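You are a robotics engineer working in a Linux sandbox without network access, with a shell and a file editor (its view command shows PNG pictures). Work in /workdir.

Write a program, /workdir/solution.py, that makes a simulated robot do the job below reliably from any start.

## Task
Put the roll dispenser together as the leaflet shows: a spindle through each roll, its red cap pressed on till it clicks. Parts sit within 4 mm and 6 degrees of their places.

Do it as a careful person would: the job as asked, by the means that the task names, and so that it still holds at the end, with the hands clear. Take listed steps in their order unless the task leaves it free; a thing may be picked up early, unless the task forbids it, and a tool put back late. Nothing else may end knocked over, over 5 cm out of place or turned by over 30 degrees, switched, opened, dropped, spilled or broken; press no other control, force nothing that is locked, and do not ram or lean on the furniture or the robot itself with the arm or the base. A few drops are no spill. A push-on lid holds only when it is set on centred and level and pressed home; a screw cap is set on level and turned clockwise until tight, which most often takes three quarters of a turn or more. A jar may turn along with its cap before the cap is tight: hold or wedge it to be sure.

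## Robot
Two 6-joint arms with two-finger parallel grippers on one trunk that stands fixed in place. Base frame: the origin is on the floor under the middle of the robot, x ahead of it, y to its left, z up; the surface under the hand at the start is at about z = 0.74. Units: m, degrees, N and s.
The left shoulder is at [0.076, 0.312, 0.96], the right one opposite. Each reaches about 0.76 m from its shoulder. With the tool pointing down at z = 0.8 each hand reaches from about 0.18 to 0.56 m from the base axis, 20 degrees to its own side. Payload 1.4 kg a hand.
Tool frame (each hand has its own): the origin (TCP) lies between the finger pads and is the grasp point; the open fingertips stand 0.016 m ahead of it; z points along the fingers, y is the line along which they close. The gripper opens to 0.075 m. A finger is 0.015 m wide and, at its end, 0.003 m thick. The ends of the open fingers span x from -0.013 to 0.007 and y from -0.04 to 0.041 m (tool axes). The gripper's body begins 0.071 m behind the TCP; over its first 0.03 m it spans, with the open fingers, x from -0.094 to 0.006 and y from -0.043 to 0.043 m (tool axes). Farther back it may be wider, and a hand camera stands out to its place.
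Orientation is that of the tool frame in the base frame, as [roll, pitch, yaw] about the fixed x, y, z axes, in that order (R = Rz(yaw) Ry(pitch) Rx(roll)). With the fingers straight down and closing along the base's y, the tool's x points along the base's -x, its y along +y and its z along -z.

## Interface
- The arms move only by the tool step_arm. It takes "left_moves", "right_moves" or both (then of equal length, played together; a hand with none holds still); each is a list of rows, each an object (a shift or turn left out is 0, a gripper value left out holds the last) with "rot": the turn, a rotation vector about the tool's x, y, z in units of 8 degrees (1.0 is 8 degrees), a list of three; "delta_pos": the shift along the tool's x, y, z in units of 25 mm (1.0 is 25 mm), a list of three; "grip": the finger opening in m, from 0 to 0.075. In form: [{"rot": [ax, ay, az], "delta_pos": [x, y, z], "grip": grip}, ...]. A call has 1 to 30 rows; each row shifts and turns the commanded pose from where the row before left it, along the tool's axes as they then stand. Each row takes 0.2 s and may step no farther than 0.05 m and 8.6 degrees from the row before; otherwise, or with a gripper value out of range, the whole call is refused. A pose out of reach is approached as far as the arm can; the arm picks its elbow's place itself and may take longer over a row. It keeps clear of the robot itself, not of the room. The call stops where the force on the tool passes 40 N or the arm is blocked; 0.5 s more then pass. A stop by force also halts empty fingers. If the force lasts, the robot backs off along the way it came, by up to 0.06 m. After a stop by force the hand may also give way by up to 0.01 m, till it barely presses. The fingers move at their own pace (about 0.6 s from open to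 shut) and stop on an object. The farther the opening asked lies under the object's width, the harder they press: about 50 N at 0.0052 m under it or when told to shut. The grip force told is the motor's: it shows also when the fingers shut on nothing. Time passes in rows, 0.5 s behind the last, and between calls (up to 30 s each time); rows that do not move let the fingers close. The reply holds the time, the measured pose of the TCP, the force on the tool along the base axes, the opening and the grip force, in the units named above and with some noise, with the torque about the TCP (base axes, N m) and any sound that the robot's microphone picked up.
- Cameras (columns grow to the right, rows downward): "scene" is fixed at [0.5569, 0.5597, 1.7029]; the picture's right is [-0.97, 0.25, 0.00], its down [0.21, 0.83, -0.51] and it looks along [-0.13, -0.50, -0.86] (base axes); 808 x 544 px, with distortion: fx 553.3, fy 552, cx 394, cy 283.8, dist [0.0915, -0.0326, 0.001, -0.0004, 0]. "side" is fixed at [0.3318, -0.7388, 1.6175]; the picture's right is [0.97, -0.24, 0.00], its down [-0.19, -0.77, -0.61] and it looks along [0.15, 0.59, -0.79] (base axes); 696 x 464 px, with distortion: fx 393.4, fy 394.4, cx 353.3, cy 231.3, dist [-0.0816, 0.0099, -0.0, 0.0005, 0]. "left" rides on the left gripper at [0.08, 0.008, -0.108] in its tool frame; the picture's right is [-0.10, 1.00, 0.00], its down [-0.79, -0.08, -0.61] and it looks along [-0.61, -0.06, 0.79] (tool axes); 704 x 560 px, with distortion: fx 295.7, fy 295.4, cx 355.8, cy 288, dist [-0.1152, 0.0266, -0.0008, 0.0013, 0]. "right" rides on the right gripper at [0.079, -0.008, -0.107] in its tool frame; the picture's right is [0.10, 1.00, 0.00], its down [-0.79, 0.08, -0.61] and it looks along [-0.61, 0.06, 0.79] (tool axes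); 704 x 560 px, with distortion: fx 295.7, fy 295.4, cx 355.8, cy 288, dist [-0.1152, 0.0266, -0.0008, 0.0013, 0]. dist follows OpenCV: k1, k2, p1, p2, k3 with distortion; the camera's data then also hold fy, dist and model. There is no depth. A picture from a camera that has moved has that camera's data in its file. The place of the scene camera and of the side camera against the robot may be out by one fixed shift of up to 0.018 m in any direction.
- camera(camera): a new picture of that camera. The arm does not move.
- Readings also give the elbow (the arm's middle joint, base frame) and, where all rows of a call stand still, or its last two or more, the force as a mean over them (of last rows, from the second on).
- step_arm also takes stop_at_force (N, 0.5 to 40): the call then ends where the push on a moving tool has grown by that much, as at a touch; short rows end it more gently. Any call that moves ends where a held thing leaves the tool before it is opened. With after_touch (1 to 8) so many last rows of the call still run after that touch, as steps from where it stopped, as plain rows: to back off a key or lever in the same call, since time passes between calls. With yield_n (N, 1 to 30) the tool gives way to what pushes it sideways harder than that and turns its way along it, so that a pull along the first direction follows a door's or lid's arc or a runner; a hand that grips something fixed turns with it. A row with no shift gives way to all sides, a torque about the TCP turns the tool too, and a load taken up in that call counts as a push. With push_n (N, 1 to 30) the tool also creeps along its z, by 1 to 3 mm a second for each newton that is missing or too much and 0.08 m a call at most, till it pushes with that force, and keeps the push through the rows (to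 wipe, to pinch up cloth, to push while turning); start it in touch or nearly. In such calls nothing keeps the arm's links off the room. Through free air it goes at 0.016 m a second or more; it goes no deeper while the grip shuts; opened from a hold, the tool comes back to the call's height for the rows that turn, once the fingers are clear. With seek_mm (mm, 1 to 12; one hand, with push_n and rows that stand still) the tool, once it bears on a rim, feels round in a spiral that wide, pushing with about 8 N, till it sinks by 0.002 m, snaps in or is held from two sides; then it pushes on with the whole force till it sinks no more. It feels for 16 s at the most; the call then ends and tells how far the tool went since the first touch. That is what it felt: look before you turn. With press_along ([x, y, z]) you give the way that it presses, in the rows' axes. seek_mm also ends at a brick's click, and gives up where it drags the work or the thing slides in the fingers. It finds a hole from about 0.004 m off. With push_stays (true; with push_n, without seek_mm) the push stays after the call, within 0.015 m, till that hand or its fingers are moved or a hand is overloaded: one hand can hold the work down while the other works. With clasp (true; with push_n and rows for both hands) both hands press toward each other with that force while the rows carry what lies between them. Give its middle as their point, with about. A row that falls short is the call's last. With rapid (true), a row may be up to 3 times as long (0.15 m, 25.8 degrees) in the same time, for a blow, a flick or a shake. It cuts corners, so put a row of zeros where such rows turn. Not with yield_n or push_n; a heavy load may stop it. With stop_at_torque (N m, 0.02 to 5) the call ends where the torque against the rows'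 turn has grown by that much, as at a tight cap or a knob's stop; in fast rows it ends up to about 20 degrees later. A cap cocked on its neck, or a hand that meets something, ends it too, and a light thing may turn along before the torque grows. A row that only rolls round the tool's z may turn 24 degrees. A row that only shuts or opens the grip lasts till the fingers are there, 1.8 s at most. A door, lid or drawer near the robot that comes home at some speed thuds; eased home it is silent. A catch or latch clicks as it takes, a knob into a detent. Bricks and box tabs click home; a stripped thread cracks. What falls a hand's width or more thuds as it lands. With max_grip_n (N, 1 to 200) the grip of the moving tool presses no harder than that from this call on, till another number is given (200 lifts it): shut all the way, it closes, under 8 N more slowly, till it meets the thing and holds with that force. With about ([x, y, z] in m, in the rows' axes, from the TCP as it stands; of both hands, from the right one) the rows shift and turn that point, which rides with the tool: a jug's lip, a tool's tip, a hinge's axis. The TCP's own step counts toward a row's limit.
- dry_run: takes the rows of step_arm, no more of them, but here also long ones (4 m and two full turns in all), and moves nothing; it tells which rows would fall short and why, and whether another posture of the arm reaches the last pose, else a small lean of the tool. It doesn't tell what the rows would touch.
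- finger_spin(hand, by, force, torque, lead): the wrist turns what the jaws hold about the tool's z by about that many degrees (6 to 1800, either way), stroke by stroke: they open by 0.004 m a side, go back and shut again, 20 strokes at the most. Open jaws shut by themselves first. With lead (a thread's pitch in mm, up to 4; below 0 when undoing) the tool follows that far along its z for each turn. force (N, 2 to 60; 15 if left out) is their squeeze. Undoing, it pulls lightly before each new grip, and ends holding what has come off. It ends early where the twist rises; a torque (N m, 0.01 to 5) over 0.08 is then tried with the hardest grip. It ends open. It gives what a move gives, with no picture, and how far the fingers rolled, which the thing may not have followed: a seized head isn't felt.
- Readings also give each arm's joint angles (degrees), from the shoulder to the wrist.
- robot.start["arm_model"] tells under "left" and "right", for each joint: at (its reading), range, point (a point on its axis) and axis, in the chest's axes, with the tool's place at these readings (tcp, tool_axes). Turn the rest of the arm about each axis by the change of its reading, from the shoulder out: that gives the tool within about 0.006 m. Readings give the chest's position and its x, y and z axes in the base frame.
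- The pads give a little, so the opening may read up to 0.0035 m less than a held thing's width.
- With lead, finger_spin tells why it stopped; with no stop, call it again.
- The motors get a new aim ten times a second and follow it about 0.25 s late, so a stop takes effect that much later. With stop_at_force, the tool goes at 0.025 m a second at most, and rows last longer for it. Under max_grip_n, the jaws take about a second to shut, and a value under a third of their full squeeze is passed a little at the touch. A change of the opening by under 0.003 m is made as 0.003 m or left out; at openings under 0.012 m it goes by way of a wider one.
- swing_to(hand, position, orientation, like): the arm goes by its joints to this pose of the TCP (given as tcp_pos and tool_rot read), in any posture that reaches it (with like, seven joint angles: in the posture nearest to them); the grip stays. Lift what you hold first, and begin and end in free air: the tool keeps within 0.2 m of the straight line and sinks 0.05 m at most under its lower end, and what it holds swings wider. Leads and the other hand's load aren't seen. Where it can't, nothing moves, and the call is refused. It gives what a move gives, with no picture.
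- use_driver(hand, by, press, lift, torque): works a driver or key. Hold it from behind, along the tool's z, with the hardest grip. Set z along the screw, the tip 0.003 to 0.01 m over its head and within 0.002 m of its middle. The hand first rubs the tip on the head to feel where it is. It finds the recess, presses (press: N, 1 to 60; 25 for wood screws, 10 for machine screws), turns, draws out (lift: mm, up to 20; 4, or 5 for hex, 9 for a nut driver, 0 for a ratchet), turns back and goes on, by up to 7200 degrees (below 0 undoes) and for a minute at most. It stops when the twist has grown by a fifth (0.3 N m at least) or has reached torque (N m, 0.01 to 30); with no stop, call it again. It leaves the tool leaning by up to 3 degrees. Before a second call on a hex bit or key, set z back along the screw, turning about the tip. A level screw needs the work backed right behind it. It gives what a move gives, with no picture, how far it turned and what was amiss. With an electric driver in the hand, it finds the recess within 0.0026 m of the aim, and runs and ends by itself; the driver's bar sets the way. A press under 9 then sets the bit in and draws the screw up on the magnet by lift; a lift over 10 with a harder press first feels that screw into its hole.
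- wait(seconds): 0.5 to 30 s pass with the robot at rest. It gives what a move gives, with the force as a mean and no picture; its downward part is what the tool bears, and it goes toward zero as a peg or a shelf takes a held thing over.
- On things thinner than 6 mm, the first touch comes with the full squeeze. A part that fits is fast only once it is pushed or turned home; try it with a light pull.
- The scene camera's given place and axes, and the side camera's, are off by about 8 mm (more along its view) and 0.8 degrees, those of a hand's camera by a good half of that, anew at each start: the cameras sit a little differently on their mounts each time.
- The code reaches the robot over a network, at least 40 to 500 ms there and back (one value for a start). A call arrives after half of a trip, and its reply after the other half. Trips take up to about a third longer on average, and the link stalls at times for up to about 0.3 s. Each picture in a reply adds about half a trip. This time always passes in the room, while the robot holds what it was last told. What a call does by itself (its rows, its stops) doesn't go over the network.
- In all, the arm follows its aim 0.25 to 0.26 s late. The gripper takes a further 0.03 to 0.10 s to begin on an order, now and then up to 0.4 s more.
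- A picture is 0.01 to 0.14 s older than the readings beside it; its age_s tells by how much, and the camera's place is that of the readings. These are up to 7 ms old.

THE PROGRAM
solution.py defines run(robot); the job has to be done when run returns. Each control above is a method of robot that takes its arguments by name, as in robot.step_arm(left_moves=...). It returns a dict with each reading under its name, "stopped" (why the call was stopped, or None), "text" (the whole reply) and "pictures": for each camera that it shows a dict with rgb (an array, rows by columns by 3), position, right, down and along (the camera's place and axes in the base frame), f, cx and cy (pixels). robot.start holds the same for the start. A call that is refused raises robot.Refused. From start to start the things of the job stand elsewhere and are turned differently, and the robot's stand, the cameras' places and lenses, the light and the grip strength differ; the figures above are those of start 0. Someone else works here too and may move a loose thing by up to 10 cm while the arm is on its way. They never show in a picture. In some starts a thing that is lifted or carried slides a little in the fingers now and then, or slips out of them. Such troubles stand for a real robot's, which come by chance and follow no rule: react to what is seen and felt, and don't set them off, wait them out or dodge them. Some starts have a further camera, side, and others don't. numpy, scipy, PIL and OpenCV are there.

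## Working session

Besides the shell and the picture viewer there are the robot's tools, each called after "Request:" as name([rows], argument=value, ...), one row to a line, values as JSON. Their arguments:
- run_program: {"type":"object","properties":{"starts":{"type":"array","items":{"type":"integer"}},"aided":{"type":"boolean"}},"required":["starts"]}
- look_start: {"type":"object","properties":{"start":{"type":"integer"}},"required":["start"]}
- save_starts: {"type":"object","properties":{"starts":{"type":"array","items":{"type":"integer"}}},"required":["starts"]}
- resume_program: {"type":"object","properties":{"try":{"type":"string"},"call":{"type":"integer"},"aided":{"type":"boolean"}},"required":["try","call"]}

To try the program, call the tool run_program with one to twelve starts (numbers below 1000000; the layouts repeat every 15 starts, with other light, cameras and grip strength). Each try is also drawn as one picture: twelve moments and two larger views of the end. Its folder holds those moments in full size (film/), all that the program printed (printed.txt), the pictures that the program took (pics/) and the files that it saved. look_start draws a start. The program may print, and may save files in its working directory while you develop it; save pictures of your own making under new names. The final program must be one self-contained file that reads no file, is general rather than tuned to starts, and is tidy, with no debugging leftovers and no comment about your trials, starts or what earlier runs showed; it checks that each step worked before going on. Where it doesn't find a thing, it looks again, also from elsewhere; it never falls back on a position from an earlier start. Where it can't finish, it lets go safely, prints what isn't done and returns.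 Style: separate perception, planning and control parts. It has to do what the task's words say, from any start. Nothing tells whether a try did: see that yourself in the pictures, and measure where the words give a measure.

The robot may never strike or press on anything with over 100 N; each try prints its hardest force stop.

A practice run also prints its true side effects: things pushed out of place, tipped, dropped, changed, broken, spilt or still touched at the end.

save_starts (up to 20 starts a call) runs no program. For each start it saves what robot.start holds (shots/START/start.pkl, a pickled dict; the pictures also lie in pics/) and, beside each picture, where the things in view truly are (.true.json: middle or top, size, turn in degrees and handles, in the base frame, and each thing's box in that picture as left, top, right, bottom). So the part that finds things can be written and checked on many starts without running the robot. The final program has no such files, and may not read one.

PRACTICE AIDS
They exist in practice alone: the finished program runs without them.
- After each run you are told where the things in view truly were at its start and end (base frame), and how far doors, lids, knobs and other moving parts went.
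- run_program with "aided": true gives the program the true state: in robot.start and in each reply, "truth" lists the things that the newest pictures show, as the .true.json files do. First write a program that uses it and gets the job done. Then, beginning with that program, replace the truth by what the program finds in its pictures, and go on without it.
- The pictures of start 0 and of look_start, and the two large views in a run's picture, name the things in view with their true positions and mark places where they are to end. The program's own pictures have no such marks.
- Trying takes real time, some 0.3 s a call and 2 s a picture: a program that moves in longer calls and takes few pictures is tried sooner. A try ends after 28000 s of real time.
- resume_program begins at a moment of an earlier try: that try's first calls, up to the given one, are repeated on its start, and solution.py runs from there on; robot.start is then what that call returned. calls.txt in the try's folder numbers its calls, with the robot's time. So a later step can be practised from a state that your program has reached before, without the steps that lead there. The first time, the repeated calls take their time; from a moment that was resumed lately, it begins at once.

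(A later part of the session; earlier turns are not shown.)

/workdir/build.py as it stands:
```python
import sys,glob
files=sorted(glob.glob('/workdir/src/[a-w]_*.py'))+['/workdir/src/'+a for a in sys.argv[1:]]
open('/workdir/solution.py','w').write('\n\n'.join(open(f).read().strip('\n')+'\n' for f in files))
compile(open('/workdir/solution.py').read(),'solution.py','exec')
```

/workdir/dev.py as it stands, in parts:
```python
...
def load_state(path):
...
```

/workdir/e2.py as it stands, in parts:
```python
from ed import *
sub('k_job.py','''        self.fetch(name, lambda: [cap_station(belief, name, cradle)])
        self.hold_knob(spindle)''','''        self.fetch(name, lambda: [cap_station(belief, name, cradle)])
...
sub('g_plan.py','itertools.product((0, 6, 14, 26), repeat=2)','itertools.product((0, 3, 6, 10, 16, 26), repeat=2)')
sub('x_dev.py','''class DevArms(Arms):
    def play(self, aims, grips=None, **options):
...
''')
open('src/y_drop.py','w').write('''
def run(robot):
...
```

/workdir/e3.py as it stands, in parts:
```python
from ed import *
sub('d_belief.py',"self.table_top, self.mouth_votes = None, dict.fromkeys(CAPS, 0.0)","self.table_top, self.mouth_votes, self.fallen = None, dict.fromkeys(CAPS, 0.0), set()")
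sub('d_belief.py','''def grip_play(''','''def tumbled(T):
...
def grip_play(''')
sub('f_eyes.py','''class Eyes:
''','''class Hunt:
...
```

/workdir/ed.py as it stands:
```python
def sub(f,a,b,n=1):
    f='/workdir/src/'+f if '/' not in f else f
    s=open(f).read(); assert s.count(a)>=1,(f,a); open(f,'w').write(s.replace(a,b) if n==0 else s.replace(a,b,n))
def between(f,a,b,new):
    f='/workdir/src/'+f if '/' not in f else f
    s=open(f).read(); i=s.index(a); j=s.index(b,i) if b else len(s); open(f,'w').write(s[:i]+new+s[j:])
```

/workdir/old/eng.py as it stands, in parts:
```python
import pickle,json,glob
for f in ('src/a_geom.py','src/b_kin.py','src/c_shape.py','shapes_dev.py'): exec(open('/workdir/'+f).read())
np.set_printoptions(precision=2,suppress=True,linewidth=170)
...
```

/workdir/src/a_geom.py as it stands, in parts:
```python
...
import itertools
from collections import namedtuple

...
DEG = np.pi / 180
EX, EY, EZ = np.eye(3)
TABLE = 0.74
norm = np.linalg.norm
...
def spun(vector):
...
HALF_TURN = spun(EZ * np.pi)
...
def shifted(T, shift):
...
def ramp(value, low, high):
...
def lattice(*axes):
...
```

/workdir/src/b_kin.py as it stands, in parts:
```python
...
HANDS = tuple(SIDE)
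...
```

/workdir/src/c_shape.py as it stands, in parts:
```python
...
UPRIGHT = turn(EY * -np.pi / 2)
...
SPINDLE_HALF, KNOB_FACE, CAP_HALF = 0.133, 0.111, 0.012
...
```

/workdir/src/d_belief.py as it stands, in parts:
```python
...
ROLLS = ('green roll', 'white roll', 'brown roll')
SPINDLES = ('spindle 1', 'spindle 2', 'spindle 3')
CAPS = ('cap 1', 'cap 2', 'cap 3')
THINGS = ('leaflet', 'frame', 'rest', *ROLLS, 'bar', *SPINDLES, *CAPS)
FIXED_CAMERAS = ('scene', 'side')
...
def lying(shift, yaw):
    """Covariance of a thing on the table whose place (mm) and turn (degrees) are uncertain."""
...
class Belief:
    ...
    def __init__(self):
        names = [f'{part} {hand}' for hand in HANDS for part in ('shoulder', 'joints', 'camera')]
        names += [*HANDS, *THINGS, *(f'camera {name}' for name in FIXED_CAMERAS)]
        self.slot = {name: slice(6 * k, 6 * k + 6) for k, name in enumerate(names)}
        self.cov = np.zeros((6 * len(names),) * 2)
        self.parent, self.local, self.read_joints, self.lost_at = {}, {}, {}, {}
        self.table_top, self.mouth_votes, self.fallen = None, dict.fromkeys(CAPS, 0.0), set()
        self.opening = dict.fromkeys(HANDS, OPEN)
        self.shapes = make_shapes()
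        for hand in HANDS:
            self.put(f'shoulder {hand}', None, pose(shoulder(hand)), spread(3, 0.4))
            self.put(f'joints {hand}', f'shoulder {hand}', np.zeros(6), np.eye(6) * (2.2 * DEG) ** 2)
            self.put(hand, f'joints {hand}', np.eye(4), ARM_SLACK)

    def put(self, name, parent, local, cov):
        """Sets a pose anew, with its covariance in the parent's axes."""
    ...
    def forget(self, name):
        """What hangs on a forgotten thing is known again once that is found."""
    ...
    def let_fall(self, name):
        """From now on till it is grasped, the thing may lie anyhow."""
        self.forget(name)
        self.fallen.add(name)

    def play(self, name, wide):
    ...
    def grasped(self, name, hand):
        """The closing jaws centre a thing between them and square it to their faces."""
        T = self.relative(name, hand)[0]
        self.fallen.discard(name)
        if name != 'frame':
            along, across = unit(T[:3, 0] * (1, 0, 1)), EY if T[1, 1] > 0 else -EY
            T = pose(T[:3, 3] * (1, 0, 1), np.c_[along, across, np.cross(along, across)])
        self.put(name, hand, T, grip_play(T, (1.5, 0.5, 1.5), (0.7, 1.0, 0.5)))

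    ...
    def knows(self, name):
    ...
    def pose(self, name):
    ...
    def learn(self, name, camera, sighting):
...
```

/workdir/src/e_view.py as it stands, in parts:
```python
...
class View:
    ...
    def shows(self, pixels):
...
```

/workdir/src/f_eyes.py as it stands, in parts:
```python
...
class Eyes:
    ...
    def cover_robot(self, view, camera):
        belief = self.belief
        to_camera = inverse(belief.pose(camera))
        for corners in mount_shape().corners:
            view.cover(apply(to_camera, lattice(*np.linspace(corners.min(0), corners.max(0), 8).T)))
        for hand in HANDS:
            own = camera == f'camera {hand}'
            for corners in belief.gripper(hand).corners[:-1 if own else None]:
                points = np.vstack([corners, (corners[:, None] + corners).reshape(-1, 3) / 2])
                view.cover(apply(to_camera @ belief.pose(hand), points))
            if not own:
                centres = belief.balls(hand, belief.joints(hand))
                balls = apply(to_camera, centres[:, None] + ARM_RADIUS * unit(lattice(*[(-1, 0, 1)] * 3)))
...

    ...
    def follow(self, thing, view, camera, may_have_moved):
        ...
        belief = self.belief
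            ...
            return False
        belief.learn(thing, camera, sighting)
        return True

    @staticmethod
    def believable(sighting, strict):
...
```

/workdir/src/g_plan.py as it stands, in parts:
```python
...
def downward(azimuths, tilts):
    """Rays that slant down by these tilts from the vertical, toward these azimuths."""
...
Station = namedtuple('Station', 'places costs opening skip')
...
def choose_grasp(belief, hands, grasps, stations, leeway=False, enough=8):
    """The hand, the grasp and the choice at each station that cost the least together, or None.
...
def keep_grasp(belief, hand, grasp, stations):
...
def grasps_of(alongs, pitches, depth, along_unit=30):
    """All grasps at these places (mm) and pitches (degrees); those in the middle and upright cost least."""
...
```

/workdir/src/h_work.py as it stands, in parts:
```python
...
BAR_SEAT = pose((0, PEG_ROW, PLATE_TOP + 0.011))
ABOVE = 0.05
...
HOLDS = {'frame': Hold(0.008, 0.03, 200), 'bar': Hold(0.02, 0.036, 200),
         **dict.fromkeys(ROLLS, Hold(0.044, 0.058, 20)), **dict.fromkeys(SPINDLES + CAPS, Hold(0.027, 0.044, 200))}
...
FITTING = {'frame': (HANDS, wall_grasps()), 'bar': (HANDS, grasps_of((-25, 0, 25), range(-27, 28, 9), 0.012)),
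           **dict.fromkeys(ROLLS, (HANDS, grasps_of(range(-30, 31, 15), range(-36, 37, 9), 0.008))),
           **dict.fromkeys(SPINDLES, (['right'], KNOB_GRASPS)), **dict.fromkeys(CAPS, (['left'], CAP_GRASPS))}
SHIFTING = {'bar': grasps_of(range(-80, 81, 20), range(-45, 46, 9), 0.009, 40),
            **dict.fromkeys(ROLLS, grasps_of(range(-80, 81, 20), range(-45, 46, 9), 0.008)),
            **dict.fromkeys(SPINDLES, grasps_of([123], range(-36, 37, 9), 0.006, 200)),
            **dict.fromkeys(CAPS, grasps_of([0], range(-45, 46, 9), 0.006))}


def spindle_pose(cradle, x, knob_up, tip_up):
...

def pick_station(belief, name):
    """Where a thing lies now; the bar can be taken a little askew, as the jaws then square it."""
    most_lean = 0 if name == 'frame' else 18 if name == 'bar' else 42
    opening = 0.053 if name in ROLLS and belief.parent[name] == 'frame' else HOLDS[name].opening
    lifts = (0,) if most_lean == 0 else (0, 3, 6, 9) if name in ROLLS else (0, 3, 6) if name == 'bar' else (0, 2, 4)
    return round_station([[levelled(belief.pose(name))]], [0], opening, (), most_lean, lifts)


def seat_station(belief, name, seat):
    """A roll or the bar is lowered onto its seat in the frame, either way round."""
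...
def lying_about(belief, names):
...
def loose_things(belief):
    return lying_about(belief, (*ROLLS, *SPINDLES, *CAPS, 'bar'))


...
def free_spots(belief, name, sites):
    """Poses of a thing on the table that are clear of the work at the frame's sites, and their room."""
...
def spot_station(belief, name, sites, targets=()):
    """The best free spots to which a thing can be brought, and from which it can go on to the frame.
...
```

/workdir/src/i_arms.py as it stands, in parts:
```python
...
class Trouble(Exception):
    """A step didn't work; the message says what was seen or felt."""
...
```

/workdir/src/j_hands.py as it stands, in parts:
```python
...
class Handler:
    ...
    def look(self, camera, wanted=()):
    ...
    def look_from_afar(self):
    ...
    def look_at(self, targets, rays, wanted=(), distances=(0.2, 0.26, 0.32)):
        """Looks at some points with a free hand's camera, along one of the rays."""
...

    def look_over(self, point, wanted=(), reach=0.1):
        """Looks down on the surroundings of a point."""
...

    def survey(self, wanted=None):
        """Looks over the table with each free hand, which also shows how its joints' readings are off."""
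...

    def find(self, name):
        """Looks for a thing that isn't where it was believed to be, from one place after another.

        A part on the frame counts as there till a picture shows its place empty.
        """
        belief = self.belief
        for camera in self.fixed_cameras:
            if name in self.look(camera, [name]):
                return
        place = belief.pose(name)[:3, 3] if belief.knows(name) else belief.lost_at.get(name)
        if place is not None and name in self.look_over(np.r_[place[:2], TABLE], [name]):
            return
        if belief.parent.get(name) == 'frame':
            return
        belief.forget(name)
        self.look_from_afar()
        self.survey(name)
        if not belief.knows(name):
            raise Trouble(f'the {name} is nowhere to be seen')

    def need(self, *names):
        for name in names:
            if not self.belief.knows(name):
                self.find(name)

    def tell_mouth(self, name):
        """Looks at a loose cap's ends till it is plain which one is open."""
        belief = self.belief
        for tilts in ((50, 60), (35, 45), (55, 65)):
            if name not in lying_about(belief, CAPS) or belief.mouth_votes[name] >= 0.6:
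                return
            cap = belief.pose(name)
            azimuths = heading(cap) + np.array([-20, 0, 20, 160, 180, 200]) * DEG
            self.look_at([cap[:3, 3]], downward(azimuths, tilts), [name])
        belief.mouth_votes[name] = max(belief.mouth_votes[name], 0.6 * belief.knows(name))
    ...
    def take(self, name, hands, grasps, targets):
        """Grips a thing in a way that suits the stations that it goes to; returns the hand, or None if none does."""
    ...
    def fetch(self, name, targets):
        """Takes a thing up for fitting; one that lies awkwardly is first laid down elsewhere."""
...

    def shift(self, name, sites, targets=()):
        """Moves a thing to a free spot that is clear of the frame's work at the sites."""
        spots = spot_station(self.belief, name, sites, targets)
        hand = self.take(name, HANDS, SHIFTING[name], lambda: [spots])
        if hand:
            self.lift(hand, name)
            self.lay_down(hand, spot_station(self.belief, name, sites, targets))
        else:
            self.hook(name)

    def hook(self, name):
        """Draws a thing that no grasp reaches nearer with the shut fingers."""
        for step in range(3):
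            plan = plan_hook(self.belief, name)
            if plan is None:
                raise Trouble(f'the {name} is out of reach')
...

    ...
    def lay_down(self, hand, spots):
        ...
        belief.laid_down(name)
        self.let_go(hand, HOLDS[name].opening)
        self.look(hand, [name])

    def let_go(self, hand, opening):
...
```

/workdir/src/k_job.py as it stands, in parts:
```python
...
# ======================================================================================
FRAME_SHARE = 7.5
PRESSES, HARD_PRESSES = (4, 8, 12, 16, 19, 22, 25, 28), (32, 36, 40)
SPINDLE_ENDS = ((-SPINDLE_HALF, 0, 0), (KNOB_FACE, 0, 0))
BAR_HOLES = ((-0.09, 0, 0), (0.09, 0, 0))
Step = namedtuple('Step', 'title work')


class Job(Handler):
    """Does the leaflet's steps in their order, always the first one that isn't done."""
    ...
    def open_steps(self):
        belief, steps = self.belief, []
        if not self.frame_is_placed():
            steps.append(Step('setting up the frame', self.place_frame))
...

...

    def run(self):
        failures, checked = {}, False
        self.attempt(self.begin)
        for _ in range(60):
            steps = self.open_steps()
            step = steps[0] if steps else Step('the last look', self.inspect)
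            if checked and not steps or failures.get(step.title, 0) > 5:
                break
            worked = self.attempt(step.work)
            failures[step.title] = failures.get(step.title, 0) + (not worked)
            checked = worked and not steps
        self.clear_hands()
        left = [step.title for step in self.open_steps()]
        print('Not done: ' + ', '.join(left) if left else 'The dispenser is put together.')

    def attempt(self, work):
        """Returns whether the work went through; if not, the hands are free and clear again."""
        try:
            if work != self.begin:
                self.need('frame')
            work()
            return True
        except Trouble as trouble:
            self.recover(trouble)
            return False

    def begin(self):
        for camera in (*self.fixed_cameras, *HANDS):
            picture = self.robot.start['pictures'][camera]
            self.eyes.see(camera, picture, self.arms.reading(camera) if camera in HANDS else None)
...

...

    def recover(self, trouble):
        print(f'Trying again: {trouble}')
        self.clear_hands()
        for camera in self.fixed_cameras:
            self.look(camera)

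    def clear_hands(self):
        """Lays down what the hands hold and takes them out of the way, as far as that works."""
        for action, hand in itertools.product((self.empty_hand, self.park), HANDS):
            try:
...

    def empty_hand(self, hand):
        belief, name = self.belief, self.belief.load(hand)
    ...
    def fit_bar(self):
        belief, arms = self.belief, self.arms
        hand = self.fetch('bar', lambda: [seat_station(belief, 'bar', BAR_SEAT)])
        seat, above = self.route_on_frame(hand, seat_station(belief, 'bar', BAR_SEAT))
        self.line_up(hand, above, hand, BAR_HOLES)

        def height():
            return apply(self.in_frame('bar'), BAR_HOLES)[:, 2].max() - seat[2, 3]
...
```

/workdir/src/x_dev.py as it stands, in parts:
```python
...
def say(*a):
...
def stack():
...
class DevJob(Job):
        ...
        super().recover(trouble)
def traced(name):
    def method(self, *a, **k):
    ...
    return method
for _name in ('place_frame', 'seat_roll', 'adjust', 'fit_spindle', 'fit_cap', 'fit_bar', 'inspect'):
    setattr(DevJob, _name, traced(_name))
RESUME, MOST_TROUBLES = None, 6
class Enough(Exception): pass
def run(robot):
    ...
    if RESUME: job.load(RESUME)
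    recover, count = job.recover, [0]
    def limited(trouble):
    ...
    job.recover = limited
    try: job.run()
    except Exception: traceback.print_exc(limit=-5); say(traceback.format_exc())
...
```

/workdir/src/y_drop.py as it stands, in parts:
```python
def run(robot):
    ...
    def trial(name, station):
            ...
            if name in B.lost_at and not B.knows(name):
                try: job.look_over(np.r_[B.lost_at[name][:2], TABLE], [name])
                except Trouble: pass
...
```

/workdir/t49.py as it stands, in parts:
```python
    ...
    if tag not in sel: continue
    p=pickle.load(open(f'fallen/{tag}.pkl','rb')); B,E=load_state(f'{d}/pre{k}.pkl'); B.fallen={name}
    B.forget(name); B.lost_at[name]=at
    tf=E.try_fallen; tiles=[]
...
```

```bash
cd /workdir; python3 - <<'E'
from ed import *
sub('d_belief.py','dict.fromkeys(CAPS, 0.0), set()','dict.fromkeys(CAPS, 0.0), {}')
sub('d_belief.py','''        """From now on till it is grasped, the thing may lie anyhow."""
        self.forget(name)
        self.fallen.add(name)
''','''        """Notes where a part fell; till it is grasped again, it may lie anyhow."""
        self.forget(name)
        if name in PARTS and name in self.lost_at:
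            self.fallen[name] = self.lost_at[name]
''')
sub('d_belief.py',"self.fallen.discard(name)","self.fallen.pop(name, None)")
sub('d_belief.py',"THINGS = ('leaflet', 'frame', 'rest', *ROLLS, 'bar', *SPINDLES, *CAPS)","PARTS = (*ROLLS, 'bar', *SPINDLES, *CAPS)\nTHINGS = ('leaflet', 'frame', 'rest', *PARTS)")
sub('f_eyes.py','''                    belief.learn(thing, camera, sighting)
                    return True
        yaws''','''                    belief.learn(thing, camera, sighting)
                    del belief.fallen[thing]
                    return True
        yaws''')
sub('h_work.py',"lying_about(belief, (*ROLLS, *SPINDLES, *CAPS, 'bar'))","lying_about(belief, (*ROLLS, *SPINDLES, *CAPS, 'bar'))")
sub('h_work.py','''    most_lean = 0 if name == 'frame' else 18 if name == 'bar' else 42
    opening = 0.053 if name in ROLLS and belief.parent[name] == 'frame' else HOLDS[name].opening
''','''    most_lean = 0 if name == 'frame' else 18 if name == 'bar' else 180 if stands_on_end(belief, name) else 42
    opening = 0.053 if name in ROLLS and (belief.parent[name] == 'frame' or name in belief.fallen) else HOLDS[name].opening
''')
sub('h_work.py','''def pick_station(belief, name):''','''def stands_on_end(belief, name):
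    return abs(belief.pose(name)[2, 0]) > 0.8


def pick_station(belief, name):''')
sub('h_work.py','''            **dict.fromkeys(CAPS, grasps_of([0], range(-45, 46, 9), 0.006))}
''','''            **dict.fromkeys(CAPS, grasps_of([0], range(-45, 46, 9), 0.006))}
TIPPING = grasps_of([0], (-60, -55, -50, 50, 55, 60), 0.006)
''')
open('src/h_work.py','a').write('''

def tipping_station(belief, name):
    """Free spots at which a cap or the bar is set down on an edge, from which it falls onto its proper side."""
    tilt, lift, opening = (EY * 27 * DEG, 0.006, 0.036) if name in CAPS else (EX * 55 * DEG, 0.006, 0.027)
    spots, gaps = free_spots(belief, name, [belief.pose('frame')])
    costs = 2 * ramp(gaps, 0.07, 0.024) ** 2 + 3 * norm(spots[:, :2, 3] - belief.pose(name)[:2, 3], axis=1)
    places = np.concatenate([shifted(spots, EZ * lift) @ spun(way * tilt) for way in (1, -1)])
    return Station(np.stack([places, shifted(places, EZ * ABOVE)], 1), np.tile(costs, 2), opening, (name,))
''')
between('j_hands.py',"    def look_over(self","    def survey(self",'''    def look_over(self, point, wanted=(), tilts=(15, 35), distances=(0.26, 0.32)):
        """Looks down on the table round a point."""
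        targets = np.r_[point[:2], TABLE] + np.vstack([np.zeros(3), lattice((-0.1, 0.1), (-0.1, 0.1), [0])])
        return self.look_at(targets, downward(np.arange(8) * np.pi / 4, tilts), wanted, distances)

''')
between('j_hands.py',"    def find(self","    def need(self",'''    def find(self, name):
        """Looks for a thing that isn't where it was believed to be, from one place after another."""
        belief = self.belief
        if (self.look_for_fallen if name in belief.fallen else self.look_for_moved)(name):
            return
        belief.forget(name)
        self.look_from_afar()
        self.survey(name)
        if not belief.knows(name):
            belief.let_fall(name)
            raise Trouble(f'the {name} is nowhere to be seen')

    def look_for_moved(self, name):
        """Returns whether it saw the thing; a part on the frame counts as there till a picture shows its place empty."""
        belief = self.belief
        if any(name in self.look(camera, [name]) for camera in self.fixed_cameras):
            return True
        place = belief.pose(name)[:3, 3] if belief.knows(name) else belief.lost_at.get(name)
        return place is not None and name in self.look_over(place, [name]) or belief.parent.get(name) == 'frame'

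    def look_for_fallen(self, name):
        """The same for a part that may lie anyhow: the far cameras only tell where to take a near look."""
        belief = self.belief
        belief.forget(name)
        self.look_from_afar()
        belief.forget(name)
        seen_at, fell_at = belief.lost_at[name], belief.fallen[name]
        for place, tilts in ((seen_at, (0, 15)), (fell_at, (25,)), (seen_at, (35, 50))):
            belief.lost_at[name] = place
            if name in self.look_over(place, [name], tilts, (0.33, 0.38)):
                return True
        return False

''')
between('j_hands.py',"    def shift(self","    def hook(self",'''    def shift(self, name, sites, targets=()):
        """Moves a thing to a free spot that is clear of the frame's work at the sites, where it is to lie on its side."""
        on_end = stands_on_end(self.belief, name)

        def station():
            return tipping_station(self.belief, name) if on_end else spot_station(self.belief, name, sites, targets)
        spots = station()
        hand = self.take(name, HANDS, TIPPING if on_end else SHIFTING[name], lambda: [spots])
        if hand:
            self.lift(hand, name)
            self.lay_down(hand, station())
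        else:
            self.hook(name)

''')
sub('j_hands.py',"        self.let_go(hand, HOLDS[name].opening)\n        self.look(hand, [name])","        self.let_go(hand, spots.opening)\n        self.look(hand, [name])")
sub('k_job.py',"""        belief, steps = self.belief, []
""","""        belief = self.belief
        steps = [Step(f'finding the {name}', functools.partial(self.find, name)) for name in belief.fallen if not belief.knows(name)]
""")
sub('k_job.py',"""        for camera in self.fixed_cameras:
            self.look(camera)

    def clear_hands""","""        for camera in self.fixed_cameras:
            self.look(camera)
        for name in self.belief.fallen:
            self.belief.forget(name)

    def clear_hands""")
sub('k_job.py',"""        hand = self.fetch('bar', lambda: [seat_station(belief, 'bar', BAR_SEAT)])
""","""        hand = self.fetch('bar', lambda: [seat_station(belief, 'bar', BAR_SEAT)])
        if belief.opening[hand] > BAR_ON_ITS_SIDE:
            self.lay_down(hand, tipping_station(belief, 'bar'))
            raise Trouble('the guide bar lay on its side')
""")
sub('k_job.py',"BAR_HOLES = ((-0.09, 0, 0), (0.09, 0, 0))\n","BAR_HOLES = ((-0.09, 0, 0), (0.09, 0, 0))\n# The bar is a little higher than it is wide, which the jaws' opening shows.\nBAR_ON_ITS_SIDE = 0.0204\n")
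sub('y_drop.py',"np.r_[B.lost_at[name][:2], TABLE]","B.lost_at[name]")
E
sed -i 's/B.fallen={name}/B.fallen={name:at}/' t48.py t49.py; cat fall.sh; ls *.py | tr '\n' ' '; OMP_NUM_THREADS=1 python3 t48.py 47_64 47_49 45_119 58_73| grep -v "^    "
```

```text
#!/bin/bash
# usage: fall.sh [jitter]
j=${1:-0}
(python3 fake.py 0 0.$j 2.$j 4.$j 6.$j 8.$j 10.$j 12.$j > f0.txt 2>&1 ) & python3 fake.py 0 1.$j 3.$j 5.$j 7.$j 9.$j 11.$j 13.$j 14.$j > f1.txt 2>&1; wait; grep -hv "put together" f0.txt f1.txt | cut -c1-330 | uniq -c
build.py crop.py dev.py e1.py e2.py e3.py ed.py fake.py lg.py mont.py rl.py solution.py t1.py t10.py t11.py t12.py t13.py t14.py t15.py t16.py t17.py t18.py t19.py t2.py t20.py t21.py t22.py t23.py t24.py t25.py t26.py t27.py t28.py t29.py t3.py t30.py t31.py t32.py t33.py t34.py t35.py t36.py t37.py t38.py t39.py t4.py t40.py t41.py t42.py t43.py t44.py t45.py t46.py t47.py t48.py t49.py t5.py t6.py t7.py t8.py t9.py top.py tr.py zoom.py 45_119 le brown roll ([0.348, 0.036, 0.776], 64) [-5.  2.  0.] sdz1 yaw0 pitch0  3s
47_49 le green roll ([0.435, 0.052, 0.776], 24) [-4.  3. -0.] sdz1 yaw0 pitch0  2s
47_64 le white roll ([0.374, 0.043, 0.776], 12) [-4.  7.  1.] sdz1 yaw0 pitch0  2s
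58_73 le white roll ([0.425, 0.085, 0.786], 180) [-3.  1.  1.] sdz1 yaw0 pitch0 n263 m0.89 c0.67 sh0.96 en0.90 new0.69 12s
```

```bash
cd /workdir; ls runs | tail -30 | tr '\n' ' '; cat > t50.py <<'E'
from dev import *
d=glob.glob('runs/015*55*')[0]; steps=sorted(glob.glob(d+'/step*.pkl'),key=lambda s:int(s.split('step')[-1][:-4]))
B,E=load_state(steps[-5]); rng=np.random.default_rng(0)
name=[c for c in CAPS if B.parent.get(c) is None][0]
spots=free_spots(B,name,[B.pose('frame')])[0]
for T in spots[rng.permutation(len(spots))[:10]]:
    B.put(name,None,pose((*T[:2,3],TABLE+CAP_HALF),UPRIGHT)@(HALF_TURN if rng.random()<.5 else np.eye(4)),lying(1,1)); t=time.time()
    st=tipping_station(B,name); ps=pick_station(B,name); c=choose_grasp(B,HANDS,TIPPING,[ps,st])
    print(T[:2,3],c and (round(c.cost,1),c.hand,st.places[c.picks[1],0,:3,3],(ps.places[c.picks[0],0]@c.grasp)[:3,2],(st.places[c.picks[1],0]@c.grasp)[:3,2]),'%.1fs'%(time.time()-t))
for T in free_spots(B,'bar',[B.pose('frame')])[0][::97][:8]:
    B.put('bar',None,T,lying(1,1)); t=time.time()
    c=choose_grasp(B,*FITTING['bar'],[pick_station(B,'bar'),seat_station(B,'bar',BAR_SEAT)])
    if not c: print('no pick'); continue
    st=tipping_station(B,'bar'); c=keep_grasp(B,c.hand,c.grasp,[st])
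    print(T[:2,3],c and (round(c.cost,1),c.hand,st.places[c.picks[0],0,:3,3],(st.places[c.picks[0],0]@c.grasp)[:3,2]),'%.1fs'%(time.time()-t))
E
python3 t50.py
```

```text
010_start7 011_start15 011_start16 011_start17 011_start18 011_start19 011_start20 011_start23 011_start25 012_start30 012_start32 012_start33 012_start35 012_start36 012_start40 013_start32 014_start32 015_start31 015_start38 015_start41 015_start42 015_start44 015_start55 016_start45 016_start47 016_start51 016_start52 016_start54 016_start58 017_start31 [ 0.49 -0.12] (np.float64(3.2), 'right', array([ 0.55, -0.12,  0.76]), array([ 0.64,  0.  , -0.77]), array([ 0.  ,  0.39, -0.92])) 1.5s
[ 0.37 -0.18] (np.float64(3.2), 'right', array([ 0.37, -0.18,  0.76]), array([ 0.52, -0.38, -0.77]), array([-0.34,  0.2 , -0.92])) 1.0s
[ 0.58 -0.03] (np.float64(3.2), 'right', array([ 0.55, -0.06,  0.76]), array([ 0.64,  0.  , -0.77]), array([ 0.  ,  0.39, -0.92])) 1.0s
[0.25 0.03] (np.float64(4.2), 'right', array([ 0.28, -0.18,  0.76]), array([-0.  ,  0.64, -0.77]), array([ 0.  ,  0.39, -0.92])) 0.9s
[ 0.58 -0.03] (np.float64(3.2), 'right', array([ 0.55, -0.06,  0.76]), array([ 0.64,  0.  , -0.77]), array([ 0.  ,  0.39, -0.92])) 1.0s
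[0.58 0.33] (np.float64(3.2), 'left', array([0.58, 0.33, 0.76]), array([ 0.38,  0.52, -0.77]), array([ 0.2 , -0.34, -0.92])) 0.7s
[ 0.25 -0.21] (np.float64(3.6), 'right', array([ 0.28, -0.21,  0.76]), array([-0.  ,  0.64, -0.77]), array([-0.  , -0.39, -0.92])) 0.7s
[0.58 0.27] (np.float64(3.1), 'left', array([0.58, 0.27, 0.76]), array([ 0.48,  0.43, -0.77]), array([ 0.2 ,  0.34, -0.92])) 0.8s
[ 0.4  -0.15] (np.float64(3.2), 'right', array([ 0.37, -0.18,  0.76]), array([ 0.64,  0.  , -0.77]), array([-0.34,  0.2 , -0.92])) 0.7s
[0.52 0.33] (np.float64(3.5), 'left', array([0.55, 0.33, 0.76]), array([ 0.13,  0.63, -0.77]), array([ 0.  ,  0.39, -0.92])) 0.8s
[ 0.25 -0.15] (np.float64(1.8), 'left', array([ 0.4 , -0.21,  0.76]), array([ 0.31, -0.78, -0.55])) 0.2s
no pick
[0.55 0.  ] (np.float64(0.2), 'left', array([0.58, 0.  , 0.76]), array([ 0.82, -0.  , -0.57])) 0.2s
[ 0.58 -0.06] (np.float64(2.1), 'left', array([ 0.58, -0.06,  0.76]), array([ 0.73, -0.45, -0.51])) 0.2s
[0.58 0.54] (np.float64(0.1), 'left', array([0.58, 0.54, 0.76]), array([ 0.82, -0.  , -0.57])) 0.2s
```

```bash
cd /workdir; python3 - <<'E'
from ed import *
between('k_job.py',"    def run(self):","    def begin(self):",'''    def run(self):
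        failures, checked = Counter(), False
        self.attempt(self.begin)
        for _ in range(MOST_STEPS):
            steps = self.open_steps()
            step = steps[0] if steps else Step('the last look', self.inspect)
            if checked and not steps or failures[step.title] >= MOST_FAILURES:
                break
            worked = self.attempt(step.work)
            if not worked:
                failures[step.title] += 1
                self.clear_hands()
                self.attempt(self.take_stock)
            checked = worked and not steps
        self.clear_hands()
        left = [step.title for step in self.open_steps()]
        print('Not done: ' + ', '.join(left) if left else 'The dispenser is put together.')

    @staticmethod
    def attempt(work, *arguments):
        """Returns whether the work went through; no fault may end the program with the hands in the work."""
        try:
            work(*arguments)
            return True
        except Exception as trouble:
            print(f'Setback: {trouble}')
            return False

''')
between('k_job.py',"    def recover(self","    def empty_hand(self",'''    def take_stock(self):
        """After a setback; whatever has fallen then needs a near look."""
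        for camera in self.fixed_cameras:
            self.look(camera)
        for name in self.belief.fallen:
            self.belief.forget(name)

    def clear_hands(self):
        """Lays down what the hands hold and takes them out of the way, as far as that works."""
        for action, hand in itertools.product((self.empty_hand, self.park), HANDS):
            self.attempt(action, hand)

''')
sub('k_job.py',"""        steps = [Step(f'finding the {name}', functools.partial(self.find, name)) for name in belief.fallen if not belief.knows(name)]
""","""        lost = [name for name in ('frame', *belief.fallen) if not belief.knows(name)]
        steps = [Step(f'finding the {name}', functools.partial(self.find, name)) for name in lost]
""")
sub('k_job.py',"FRAME_SHARE = 7.5\n","MOST_STEPS, MOST_FAILURES = 70, 6\nFRAME_SHARE = 7.5\n")
sub('a_geom.py',"from collections import namedtuple","from collections import Counter, namedtuple")
between('x_dev.py',"    def recover(self, trouble):","def traced(name):",'''    def attempt(self, work, *a):
        try:
            work(*a); return True
        except Exception as trouble:
            say('TROUBLE', repr(trouble), [f.name for f in traceback.extract_tb(trouble.__traceback__)]); print('Setback', repr(trouble), 'call', self.robot.calls)
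            if not isinstance(trouble, Trouble): say(traceback.format_exc())
            self.troubles = getattr(self, 'troubles', 0) + 1
            if self.troubles > MOST_TROUBLES: raise Enough(str(trouble))
            return False
''')
between('x_dev.py',"    recover, count = job.recover","    try: job.run()","")
sub('x_dev.py',"RESUME, MOST_TROUBLES = None, 6","RESUME, MOST_TROUBLES = None, 9")
sub('x_dev.py',"for _name in ('place_frame',","for _name in ('look_for_fallen', 'place_frame',")
E
cat > src/y_drop.py <<'E'
def _lift(self, hand, name, height=0.06):
    if not hasattr(self, 'plan_drops'):
        seed = int(self.robot.start['pictures']['scene']['f'] * 10)
        self.rng = np.random.default_rng(seed)
        self.plan_drops = [ROLLS[self.rng.integers(3)], SPINDLES[self.rng.integers(3)], CAPS[self.rng.integers(3)], 'bar']
        if self.rng.random() < 0.5: self.plan_drops.append(ROLLS[self.rng.integers(3)])
    if name in self.plan_drops:
        self.plan_drops.remove(name); self.arms.drop = int(self.rng.integers(1, 22))
    Job.lift(self, hand, name, height)
DevJob.lift = _lift
MOST_TROUBLES = 14
E
grep -n "recover\|attempt" fake.py | head; ./fall.sh
```

```text
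70:        where=[f.name for f in traceback.extract_stack() if f.name.startswith(('fit_','seat_','place_','shift','hook','begin','inspect','recover'))]
      1 == 0: t 522 calls 263 pics 51 compute 26 (worst 14.5) real~25 min frame [395.  40.] -84 takes 15 
      1 == 2: t 489 calls 249 pics 48 compute 19 (worst 10.3) real~23 min frame [365.  40.] -84 takes 14 {('fit_bar', 'bar', 'frame'): -0.9}
      1 == 4: t 547 calls 276 pics 54 compute 22 (worst 10.5) real~26 min frame [ 455. -160.] -96 takes 16 
      1 == 6: t 516 calls 259 pics 51 compute 22 (worst 9.3) real~24 min frame [365. 240.] -72 takes 15 {('fit_bar', 'bar', 'frame'): -0.9}
      1 == 8: t 604 calls 298 pics 59 compute 31 (worst 12.0) real~28 min frame [425. 340.] -108 takes 18 {('fit_cap', 'left', 'spindle 2'): -1.0}
      1 == 10: t 607 calls 298 pics 60 compute 23 (worst 7.0) real~28 min frame [365. 340.] -96 takes 18 
      1 == 12: t 481 calls 249 pics 48 compute 17 (worst 8.1) real~23 min frame [380.  60.] -72 takes 14 
      1 == 1: t 567 calls 283 pics 57 compute 21 (worst 7.1) real~27 min frame [440. 300.] -108 takes 17 
      1 == 3: t 533 calls 269 pics 53 compute 21 (worst 7.8) real~25 min frame [350. 120.] -84 takes 15 {('hook', 'right', 'bar'): -1.2, ('fit_bar', 'bar', 'frame'): -0.9}
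      1 == 5: t 549 calls 273 pics 53 compute 33 (worst 20.0) real~26 min frame [ 350. -180.] -78 takes 16 
      1 == 7: t 512 calls 261 pics 51 compute 19 (worst 8.9) real~24 min frame [410. 100.] -66 takes 15 
      1 == 9: t 504 calls 258 pics 51 compute 19 (worst 8.7) real~24 min frame [380. 100.] -102 takes 15 
      1 == 11: t 575 calls 287 pics 57 compute 27 (worst 14.1) real~27 min frame [ 365. -220.] -114 takes 17 {('shift', 'right', 'table'): -0.2}
      1 == 13: t 474 calls 247 pics 48 compute 16 (worst 7.3) real~23 min frame [425. 100.] -78 takes 14 {('fit_bar', 'bar', 'frame'): -0.1}
      1 == 14: t 614 calls 306 pics 60 compute 23 (worst 10.2) real~29 min frame [ 470. -140.] -96 takes 18 {('fit_bar', 'bar', 'frame'): -0.7}
```

```bash
cd /workdir; cp -r src old/src_j; python3 build.py x_dev.py
```

```text
(no output)
```

Request:
run_program(starts=[61,64,67,68,69,73], aided=true)

```text
start 61: the program ran to its end; ended at 1027 s after 496 calls; force stops 2, the hardest at 46 N; side effects: none; picture: runs/018_start61/film.png
truly, at the start (base frame, m): dispenser frame middle [0.512, 0.25, 0.769], turned -85.0 degrees; baking paper refill middle [0.25, 0.682, 0.762], turned -90.0 degrees; cling film refill middle [0.271, 0.342, 0.762], turned 72.0 degrees; food bag refill middle [0.561, 0.514, 0.762], turned -73.0 degrees; spindle middle [0.299, -0.072, 0.761], turned 32.0 degrees; spindle middle [0.35, -0.04, 0.761], turned 32.0 degrees; spindle middle [0.401, -0.008, 0.761], turned 32.0 degrees; guide bar middle [0.511, -0.253, 0.751], turned -14.0 degrees; end cap middle [0.378, 0.642, 0.754], turned 11.0 degrees; end cap middle [0.5, 0.701, 0.754], turned -4.0 degrees; end cap middle [0.444, 0.674, 0.754], turned -19.0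 degrees; spindle rest middle [0.344, -0.031, 0.752], turned -58.0 degrees
truly, at the end (base frame, m): dispenser frame middle [0.482, 0.313, 0.769], turned -110.0 degrees; baking paper refill middle [0.442, 0.327, 0.776], turned -110.0 degrees; cling film refill middle [0.498, 0.307, 0.776], turned -110.0 degrees; food bag refill middle [0.553, 0.282, 0.776], turned 70.0 degrees; spindle middle [0.552, 0.282, 0.776], turned 160.0 degrees; spindle middle [0.495, 0.303, 0.776], turned 160.0 degrees; spindle middle [0.439, 0.324, 0.776], turned -20.0 degrees; guide bar middle [0.399, 0.344, 0.765], turned 70.0 degrees; end cap middle [0.484, 0.447, 0.776], turned -20.0 degrees; end cap middle [0.54, 0.426, 0.776], turned -19.0 degrees; end cap middle [0.596, 0.405, 0.776], turned 160.0 degrees; foil sample middle [0.248, -0.549, 0.751], turned -2.0 degrees; paper sample middle [0.423, -0.554, 0.751], turned 3.0 degrees; sample box inner wall middle [0.338, -0.669, 0.741], turned to -0.0 degrees (shut 90.0, open 0.0); sample box wall top middle [0.338, -0.7, 0.741], turned to -0.0 degrees (shut 90.0, open 0.0); sample box front wall middle [0.338, -0.731, 0.741], turned to -0.0 degrees (shut 90.0, open 0.0)
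truly, parts that move: sample box inner wall turns from 90 (shut) to 0 (open) degrees: -0 at the start, -0 to -0 on the way, -0 at the end; sample box wall top turns from 90 (shut) to 0 (open) degrees: -0 at the start, -0 to -0 on the way, -0 at the end; sample box front wall turns from 90 (shut) to 0 (open) degrees: -0 at the start, -0 to -0 on the way, -0 at the end
Setback Trouble('the green roll is no longer in the left hand') call 40
Setback Trouble('the spindle 1 cannot be brought there as it is held') call 204
The dispenser is put together.

start 64: the program ran to its end; ended at 692 s after 382 calls; force stops 0; side effects: none; picture: runs/018_start64/film.png
truly, at the start (base frame, m): dispenser frame middle [0.493, -0.258, 0.769], turned -93.0 degrees; baking paper refill middle [0.507, -0.023, 0.762], turned -89.0 degrees; cling film refill middle [0.711, 0.067, 0.762], turned -25.0 degrees; food bag refill middle [0.256, -0.202, 0.762], turned -96.0 degrees; spindle middle [0.441, -0.524, 0.761], turned -4.0 degrees; spindle middle [0.501, -0.528, 0.761], turned -4.0 degrees; spindle middle [0.561, -0.532, 0.761], turned -4.0 degrees; guide bar middle [0.291, -0.575, 0.751], turned -58.0 degrees; end cap middle [0.324, 0.133, 0.754], turned 26.0 degrees; end cap middle [0.359, 0.228, 0.754], turned 25.0 degrees; end cap middle [0.458, 0.16, 0.754], turned 2.0 degrees; spindle rest middle [0.501, -0.517, 0.752], turned -94.0 degrees; leaflet middle [0.724, -0.283, 0.873], turned -88.0 degrees
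truly, at the end (base frame, m): dispenser frame middle [0.447, -0.161, 0.769], turned -93.0 degrees; baking paper refill middle [0.404, -0.159, 0.776], turned 87.0 degrees; cling film refill middle [0.463, -0.161, 0.776], turned 87.0 degrees; food bag refill middle [0.522, -0.165, 0.776], turned 87.0 degrees; spindle middle [0.404, -0.163, 0.776], turned -3.0 degrees; spindle middle [0.463, -0.166, 0.776], turned -3.0 degrees; spindle middle [0.523, -0.17, 0.776], turned -3.0 degrees; guide bar middle [0.358, -0.155, 0.765], turned 87.0 degrees; end cap middle [0.471, -0.035, 0.776], turned -3.0 degrees; end cap middle [0.53, -0.039, 0.776], turned -3.0 degrees; end cap middle [0.411, -0.032, 0.776], turned -3.0 degrees; red label screen middle [0.407, 0.525, 0.746], turned -85.0 degrees; yellow label screen middle [0.492, 0.547, 0.746], turned -93.0 degrees; spindle rest middle [0.502, -0.517, 0.752], turned -94.0 degrees
Setback Crowded('the left hand was kept short') call 195
Setback Crowded('the left hand was kept short') call 198
The dispenser is put together.

start 67: the program ran to its end; ended at 855 s after 516 calls; force stops 0; side effects: none; picture: runs/018_start67/film.png
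truly, at the start (base frame, m): dispenser frame middle [0.534, 0.027, 0.769], turned -89.0 degrees; baking paper refill middle [0.553, 0.294, 0.762], turned -73.0 degrees; cling film refill middle [0.713, 0.355, 0.762], turned 105.0 degrees; food bag refill middle [0.419, 0.291, 0.762], turned -111.0 degrees; spindle middle [0.45, -0.252, 0.761], turned 2.0 degrees; spindle middle [0.51, -0.25, 0.761], turned 2.0 degrees; spindle middle [0.57, -0.248, 0.761], turned 2.0 degrees; guide bar middle [0.426, -0.439, 0.751], turned -4.0 degrees; end cap middle [0.39, 0.435, 0.754], turned -7.0 degrees; end cap middle [0.443, 0.444, 0.754], turned 10.0 degrees; end cap middle [0.611, 0.448, 0.754], turned 16.0 degrees; spindle rest middle [0.509, -0.239, 0.752], turned -88.0 degrees; foil sample middle [0.348, -0.749, 0.751], turned -2.0 degrees
truly, at the end (base frame, m): dispenser frame middle [0.414, 0.102, 0.769], turned -72.0 degrees; baking paper refill middle [0.373, 0.088, 0.776], turned 107.0 degrees; cling film refill middle [0.43, 0.107, 0.776], turned -73.0 degrees; food bag refill middle [0.488, 0.125, 0.776], turned 108.0 degrees; spindle middle [0.374, 0.085, 0.776], turned 18.0 degrees; spindle middle [0.431, 0.103, 0.776], turned -162.0 degrees; spindle middle [0.488, 0.121, 0.776], turned -162.0 degrees; guide bar middle [0.33, 0.075, 0.765], turned 107.0 degrees; end cap middle [0.449, 0.246, 0.776], turned 18.0 degrees; end cap middle [0.335, 0.21, 0.776], turned 18.0 degrees; end cap middle [0.392, 0.228, 0.776], turned 18.0 degrees; spindle rest middle [0.509, -0.239, 0.752], turned -88.0 degrees; foil sample middle [0.348, -0.749, 0.751], turned -2.0 degrees
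truly, parts that move: sample box inner wall turns from 90 (shut) to 0 (open) degrees: -0 at the start, -0 to -0 on the way, -0 at the end
Setback Trouble('the caps cannot be brought to the frame') call 341
Setback Trouble('the caps cannot be brought to the frame') call 404
The dispenser is put together.

start 68: the program ran to its end; ended at 729 s after 350 calls; force stops 1, the hardest at 44 N; side effects: none; picture: runs/018_start68/film.png
truly, at the start (base frame, m): dispenser frame middle [0.545, 0.224, 0.769], turned 93.0 degrees; baking paper refill middle [0.258, 0.46, 0.762], turned -85.0 degrees; cling film refill middle [0.637, 0.514, 0.762], turned 4.0 degrees; food bag refill middle [0.358, 0.303, 0.762], turned -103.0 degrees; spindle middle [0.383, -0.034, 0.761], turned -31.0 degrees; spindle middle [0.435, -0.065, 0.761], turned -31.0 degrees; spindle middle [0.486, -0.096, 0.761], turned -31.0 degrees; guide bar middle [0.635, -0.317, 0.751], turned 23.0 degrees; end cap middle [0.514, 0.628, 0.754], turned -15.0 degrees; end cap middle [0.452, 0.619, 0.754], turned 19.0 degrees; end cap middle [0.398, 0.606, 0.754], turned 23.0 degrees; spindle rest middle [0.44, -0.055, 0.752], turned -121.0 degrees
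truly, at the end (base frame, m): dispenser frame middle [0.349, 0.282, 0.769], turned -77.0 degrees; baking paper refill middle [0.307, 0.274, 0.776], turned 103.0 degrees; cling film refill middle [0.365, 0.287, 0.776], turned -77.0 degrees; food bag refill middle [0.423, 0.301, 0.776], turned 104.0 degrees; spindle middle [0.308, 0.268, 0.776], turned 13.0 degrees; spindle middle [0.366, 0.282, 0.776], turned 13.0 degrees; spindle middle [0.424, 0.296, 0.776], turned -166.0 degrees; guide bar middle [0.262, 0.262, 0.765], turned 103.0 degrees; end cap middle [0.336, 0.41, 0.776], turned 14.0 degrees; end cap middle [0.277, 0.395, 0.776], turned 13.0 degrees; end cap middle [0.393, 0.423, 0.776], turned 14.0 degrees; foil sample middle [0.298, -0.599, 0.751], turned -2.0 degrees; paper sample middle [0.473, -0.604, 0.751], turned 3.0 degrees; sample box inner wall middle [0.388, -0.719, 0.741], turned to -0.0 degrees (shut 90.0, open 0.0); sample box wall top middle [0.388, -0.75, 0.741], turned to -0.0 degrees (shut 90.0, open 0.0); sample box right front ear middle [0.251, -0.782, 0.741], turned to -0.0 degrees (shut 90.0, open 0.0)
truly, parts that move: sample box inner wall turns from 90 (shut) to 0 (open) degrees: -0 at the start, -0 to -0 on the way, -0 at the end; sample box wall top turns from 90 (shut) to 0 (open) degrees: -0 at the start, -0 to -0 on the way, -0 at the end; sample box right front ear turns from 90 (shut) to 0 (open) degrees: -0 at the start, -0 to -0 on the way, -0 at the end
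The dispenser is put together.

start 69: the program ran to its end; ended at 590 s after 351 calls; force stops 1, the hardest at 45 N; side effects: none; picture: runs/018_start69/film.png
truly, at the start (base frame, m): dispenser frame middle [0.503, 0.091, 0.769], turned -80.0 degrees; baking paper refill middle [0.57, 0.525, 0.762], turned -92.0 degrees; cling film refill middle [0.647, 0.355, 0.762], turned -95.0 degrees; food bag refill middle [0.327, 0.338, 0.762], turned 147.0 degrees; spindle middle [0.514, -0.192, 0.761], turned -2.0 degrees; spindle middle [0.574, -0.194, 0.761], turned -2.0 degrees; spindle middle [0.634, -0.196, 0.761], turned -2.0 degrees; guide bar middle [0.474, -0.378, 0.751], turned 168.0 degrees; end cap middle [0.469, 0.365, 0.754], turned 0.0 degrees; end cap middle [0.51, 0.578, 0.754], turned -19.0 degrees; end cap middle [0.508, 0.444, 0.754], turned 32.0 degrees; foil sample middle [0.298, -0.699, 0.751], turned -2.0 degrees; paper sample middle [0.473, -0.704, 0.751], turned 3.0 degrees; spindle rest middle [0.574, -0.183, 0.752], turned -92.0 degrees
truly, at the end (base frame, m): dispenser frame middle [0.384, 0.13, 0.769], turned -103.0 degrees; baking paper refill middle [0.342, 0.14, 0.776], turned 77.0 degrees; cling film refill middle [0.4, 0.129, 0.776], turned 77.0 degrees; food bag refill middle [0.458, 0.115, 0.776], turned 77.0 degrees; spindle middle [0.458, 0.11, 0.776], turned -13.0 degrees; spindle middle [0.399, 0.122, 0.776], turned -13.0 degrees; spindle middle [0.341, 0.136, 0.776], turned -13.0 degrees; guide bar middle [0.298, 0.15, 0.765], turned -102.0 degrees; end cap middle [0.487, 0.237, 0.776], turned -13.0 degrees; end cap middle [0.428, 0.25, 0.776], turned -13.0 degrees; end cap middle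 [0.369, 0.264, 0.776], turned -13.0 degrees; foil sample middle [0.298, -0.699, 0.751], turned -2.0 degrees; paper sample middle [0.473, -0.704, 0.751], turned 3.0 degrees; spindle rest middle [0.574, -0.183, 0.752], turned -92.0 degrees
The dispenser is put together.

start 73: the program ran to its end; ended at 648 s after 340 calls; force stops 0; side effects: none; picture: runs/018_start73/film.png
truly, at the start (base frame, m): dispenser frame middle [0.57, 0.047, 0.769], turned -91.0 degrees; baking paper refill middle [0.576, 0.29, 0.762], turned -94.0 degrees; cling film refill middle [0.656, 0.28, 0.762], turned -84.0 degrees; food bag refill middle [0.39, 0.283, 0.762], turned -6.0 degrees; spindle middle [0.392, -0.279, 0.761], turned 26.0 degrees; spindle middle [0.446, -0.254, 0.761], turned 26.0 degrees; spindle middle [0.501, -0.228, 0.761], turned 26.0 degrees; guide bar middle [0.67, -0.483, 0.751], turned -2.0 degrees; end cap middle [0.478, 0.421, 0.754], turned 9.0 degrees; end cap middle [0.514, 0.507, 0.754], turned -2.0 degrees; end cap middle [0.44, 0.347, 0.754], turned -19.0 degrees; spindle rest middle [0.441, -0.244, 0.752], turned -64.0 degrees
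truly, at the end (base frame, m): dispenser frame middle [0.472, 0.117, 0.769], turned -85.0 degrees; baking paper refill middle [0.429, 0.114, 0.776], turned 95.0 degrees; cling film refill middle [0.488, 0.119, 0.776], turned 95.0 degrees; food bag refill middle [0.549, 0.124, 0.776], turned 95.0 degrees; spindle middle [0.548, 0.12, 0.776], turned -175.0 degrees; spindle middle [0.429, 0.108, 0.776], turned 5.0 degrees; spindle middle [0.489, 0.114, 0.776], turned 5.0 degrees; guide bar middle [0.384, 0.109, 0.765], turned 95.0 degrees; end cap middle [0.536, 0.25, 0.776], turned 5.0 degrees; end cap middle [0.477, 0.245, 0.776], turned 5.0 degrees; end cap middle [0.417, 0.239, 0.776], turned 5.0 degrees; spindle rest middle [0.442, -0.244, 0.752], turned -64.0 degrees; foil sample middle [0.348, -0.749, 0.751], turned -2.0 degrees
truly, parts that move: sample box inner wall turns from 90 (shut) to 0 (open) degrees: -0 at the start, -0 to -0 on the way, -0 at the end
The dispenser is put together.
```

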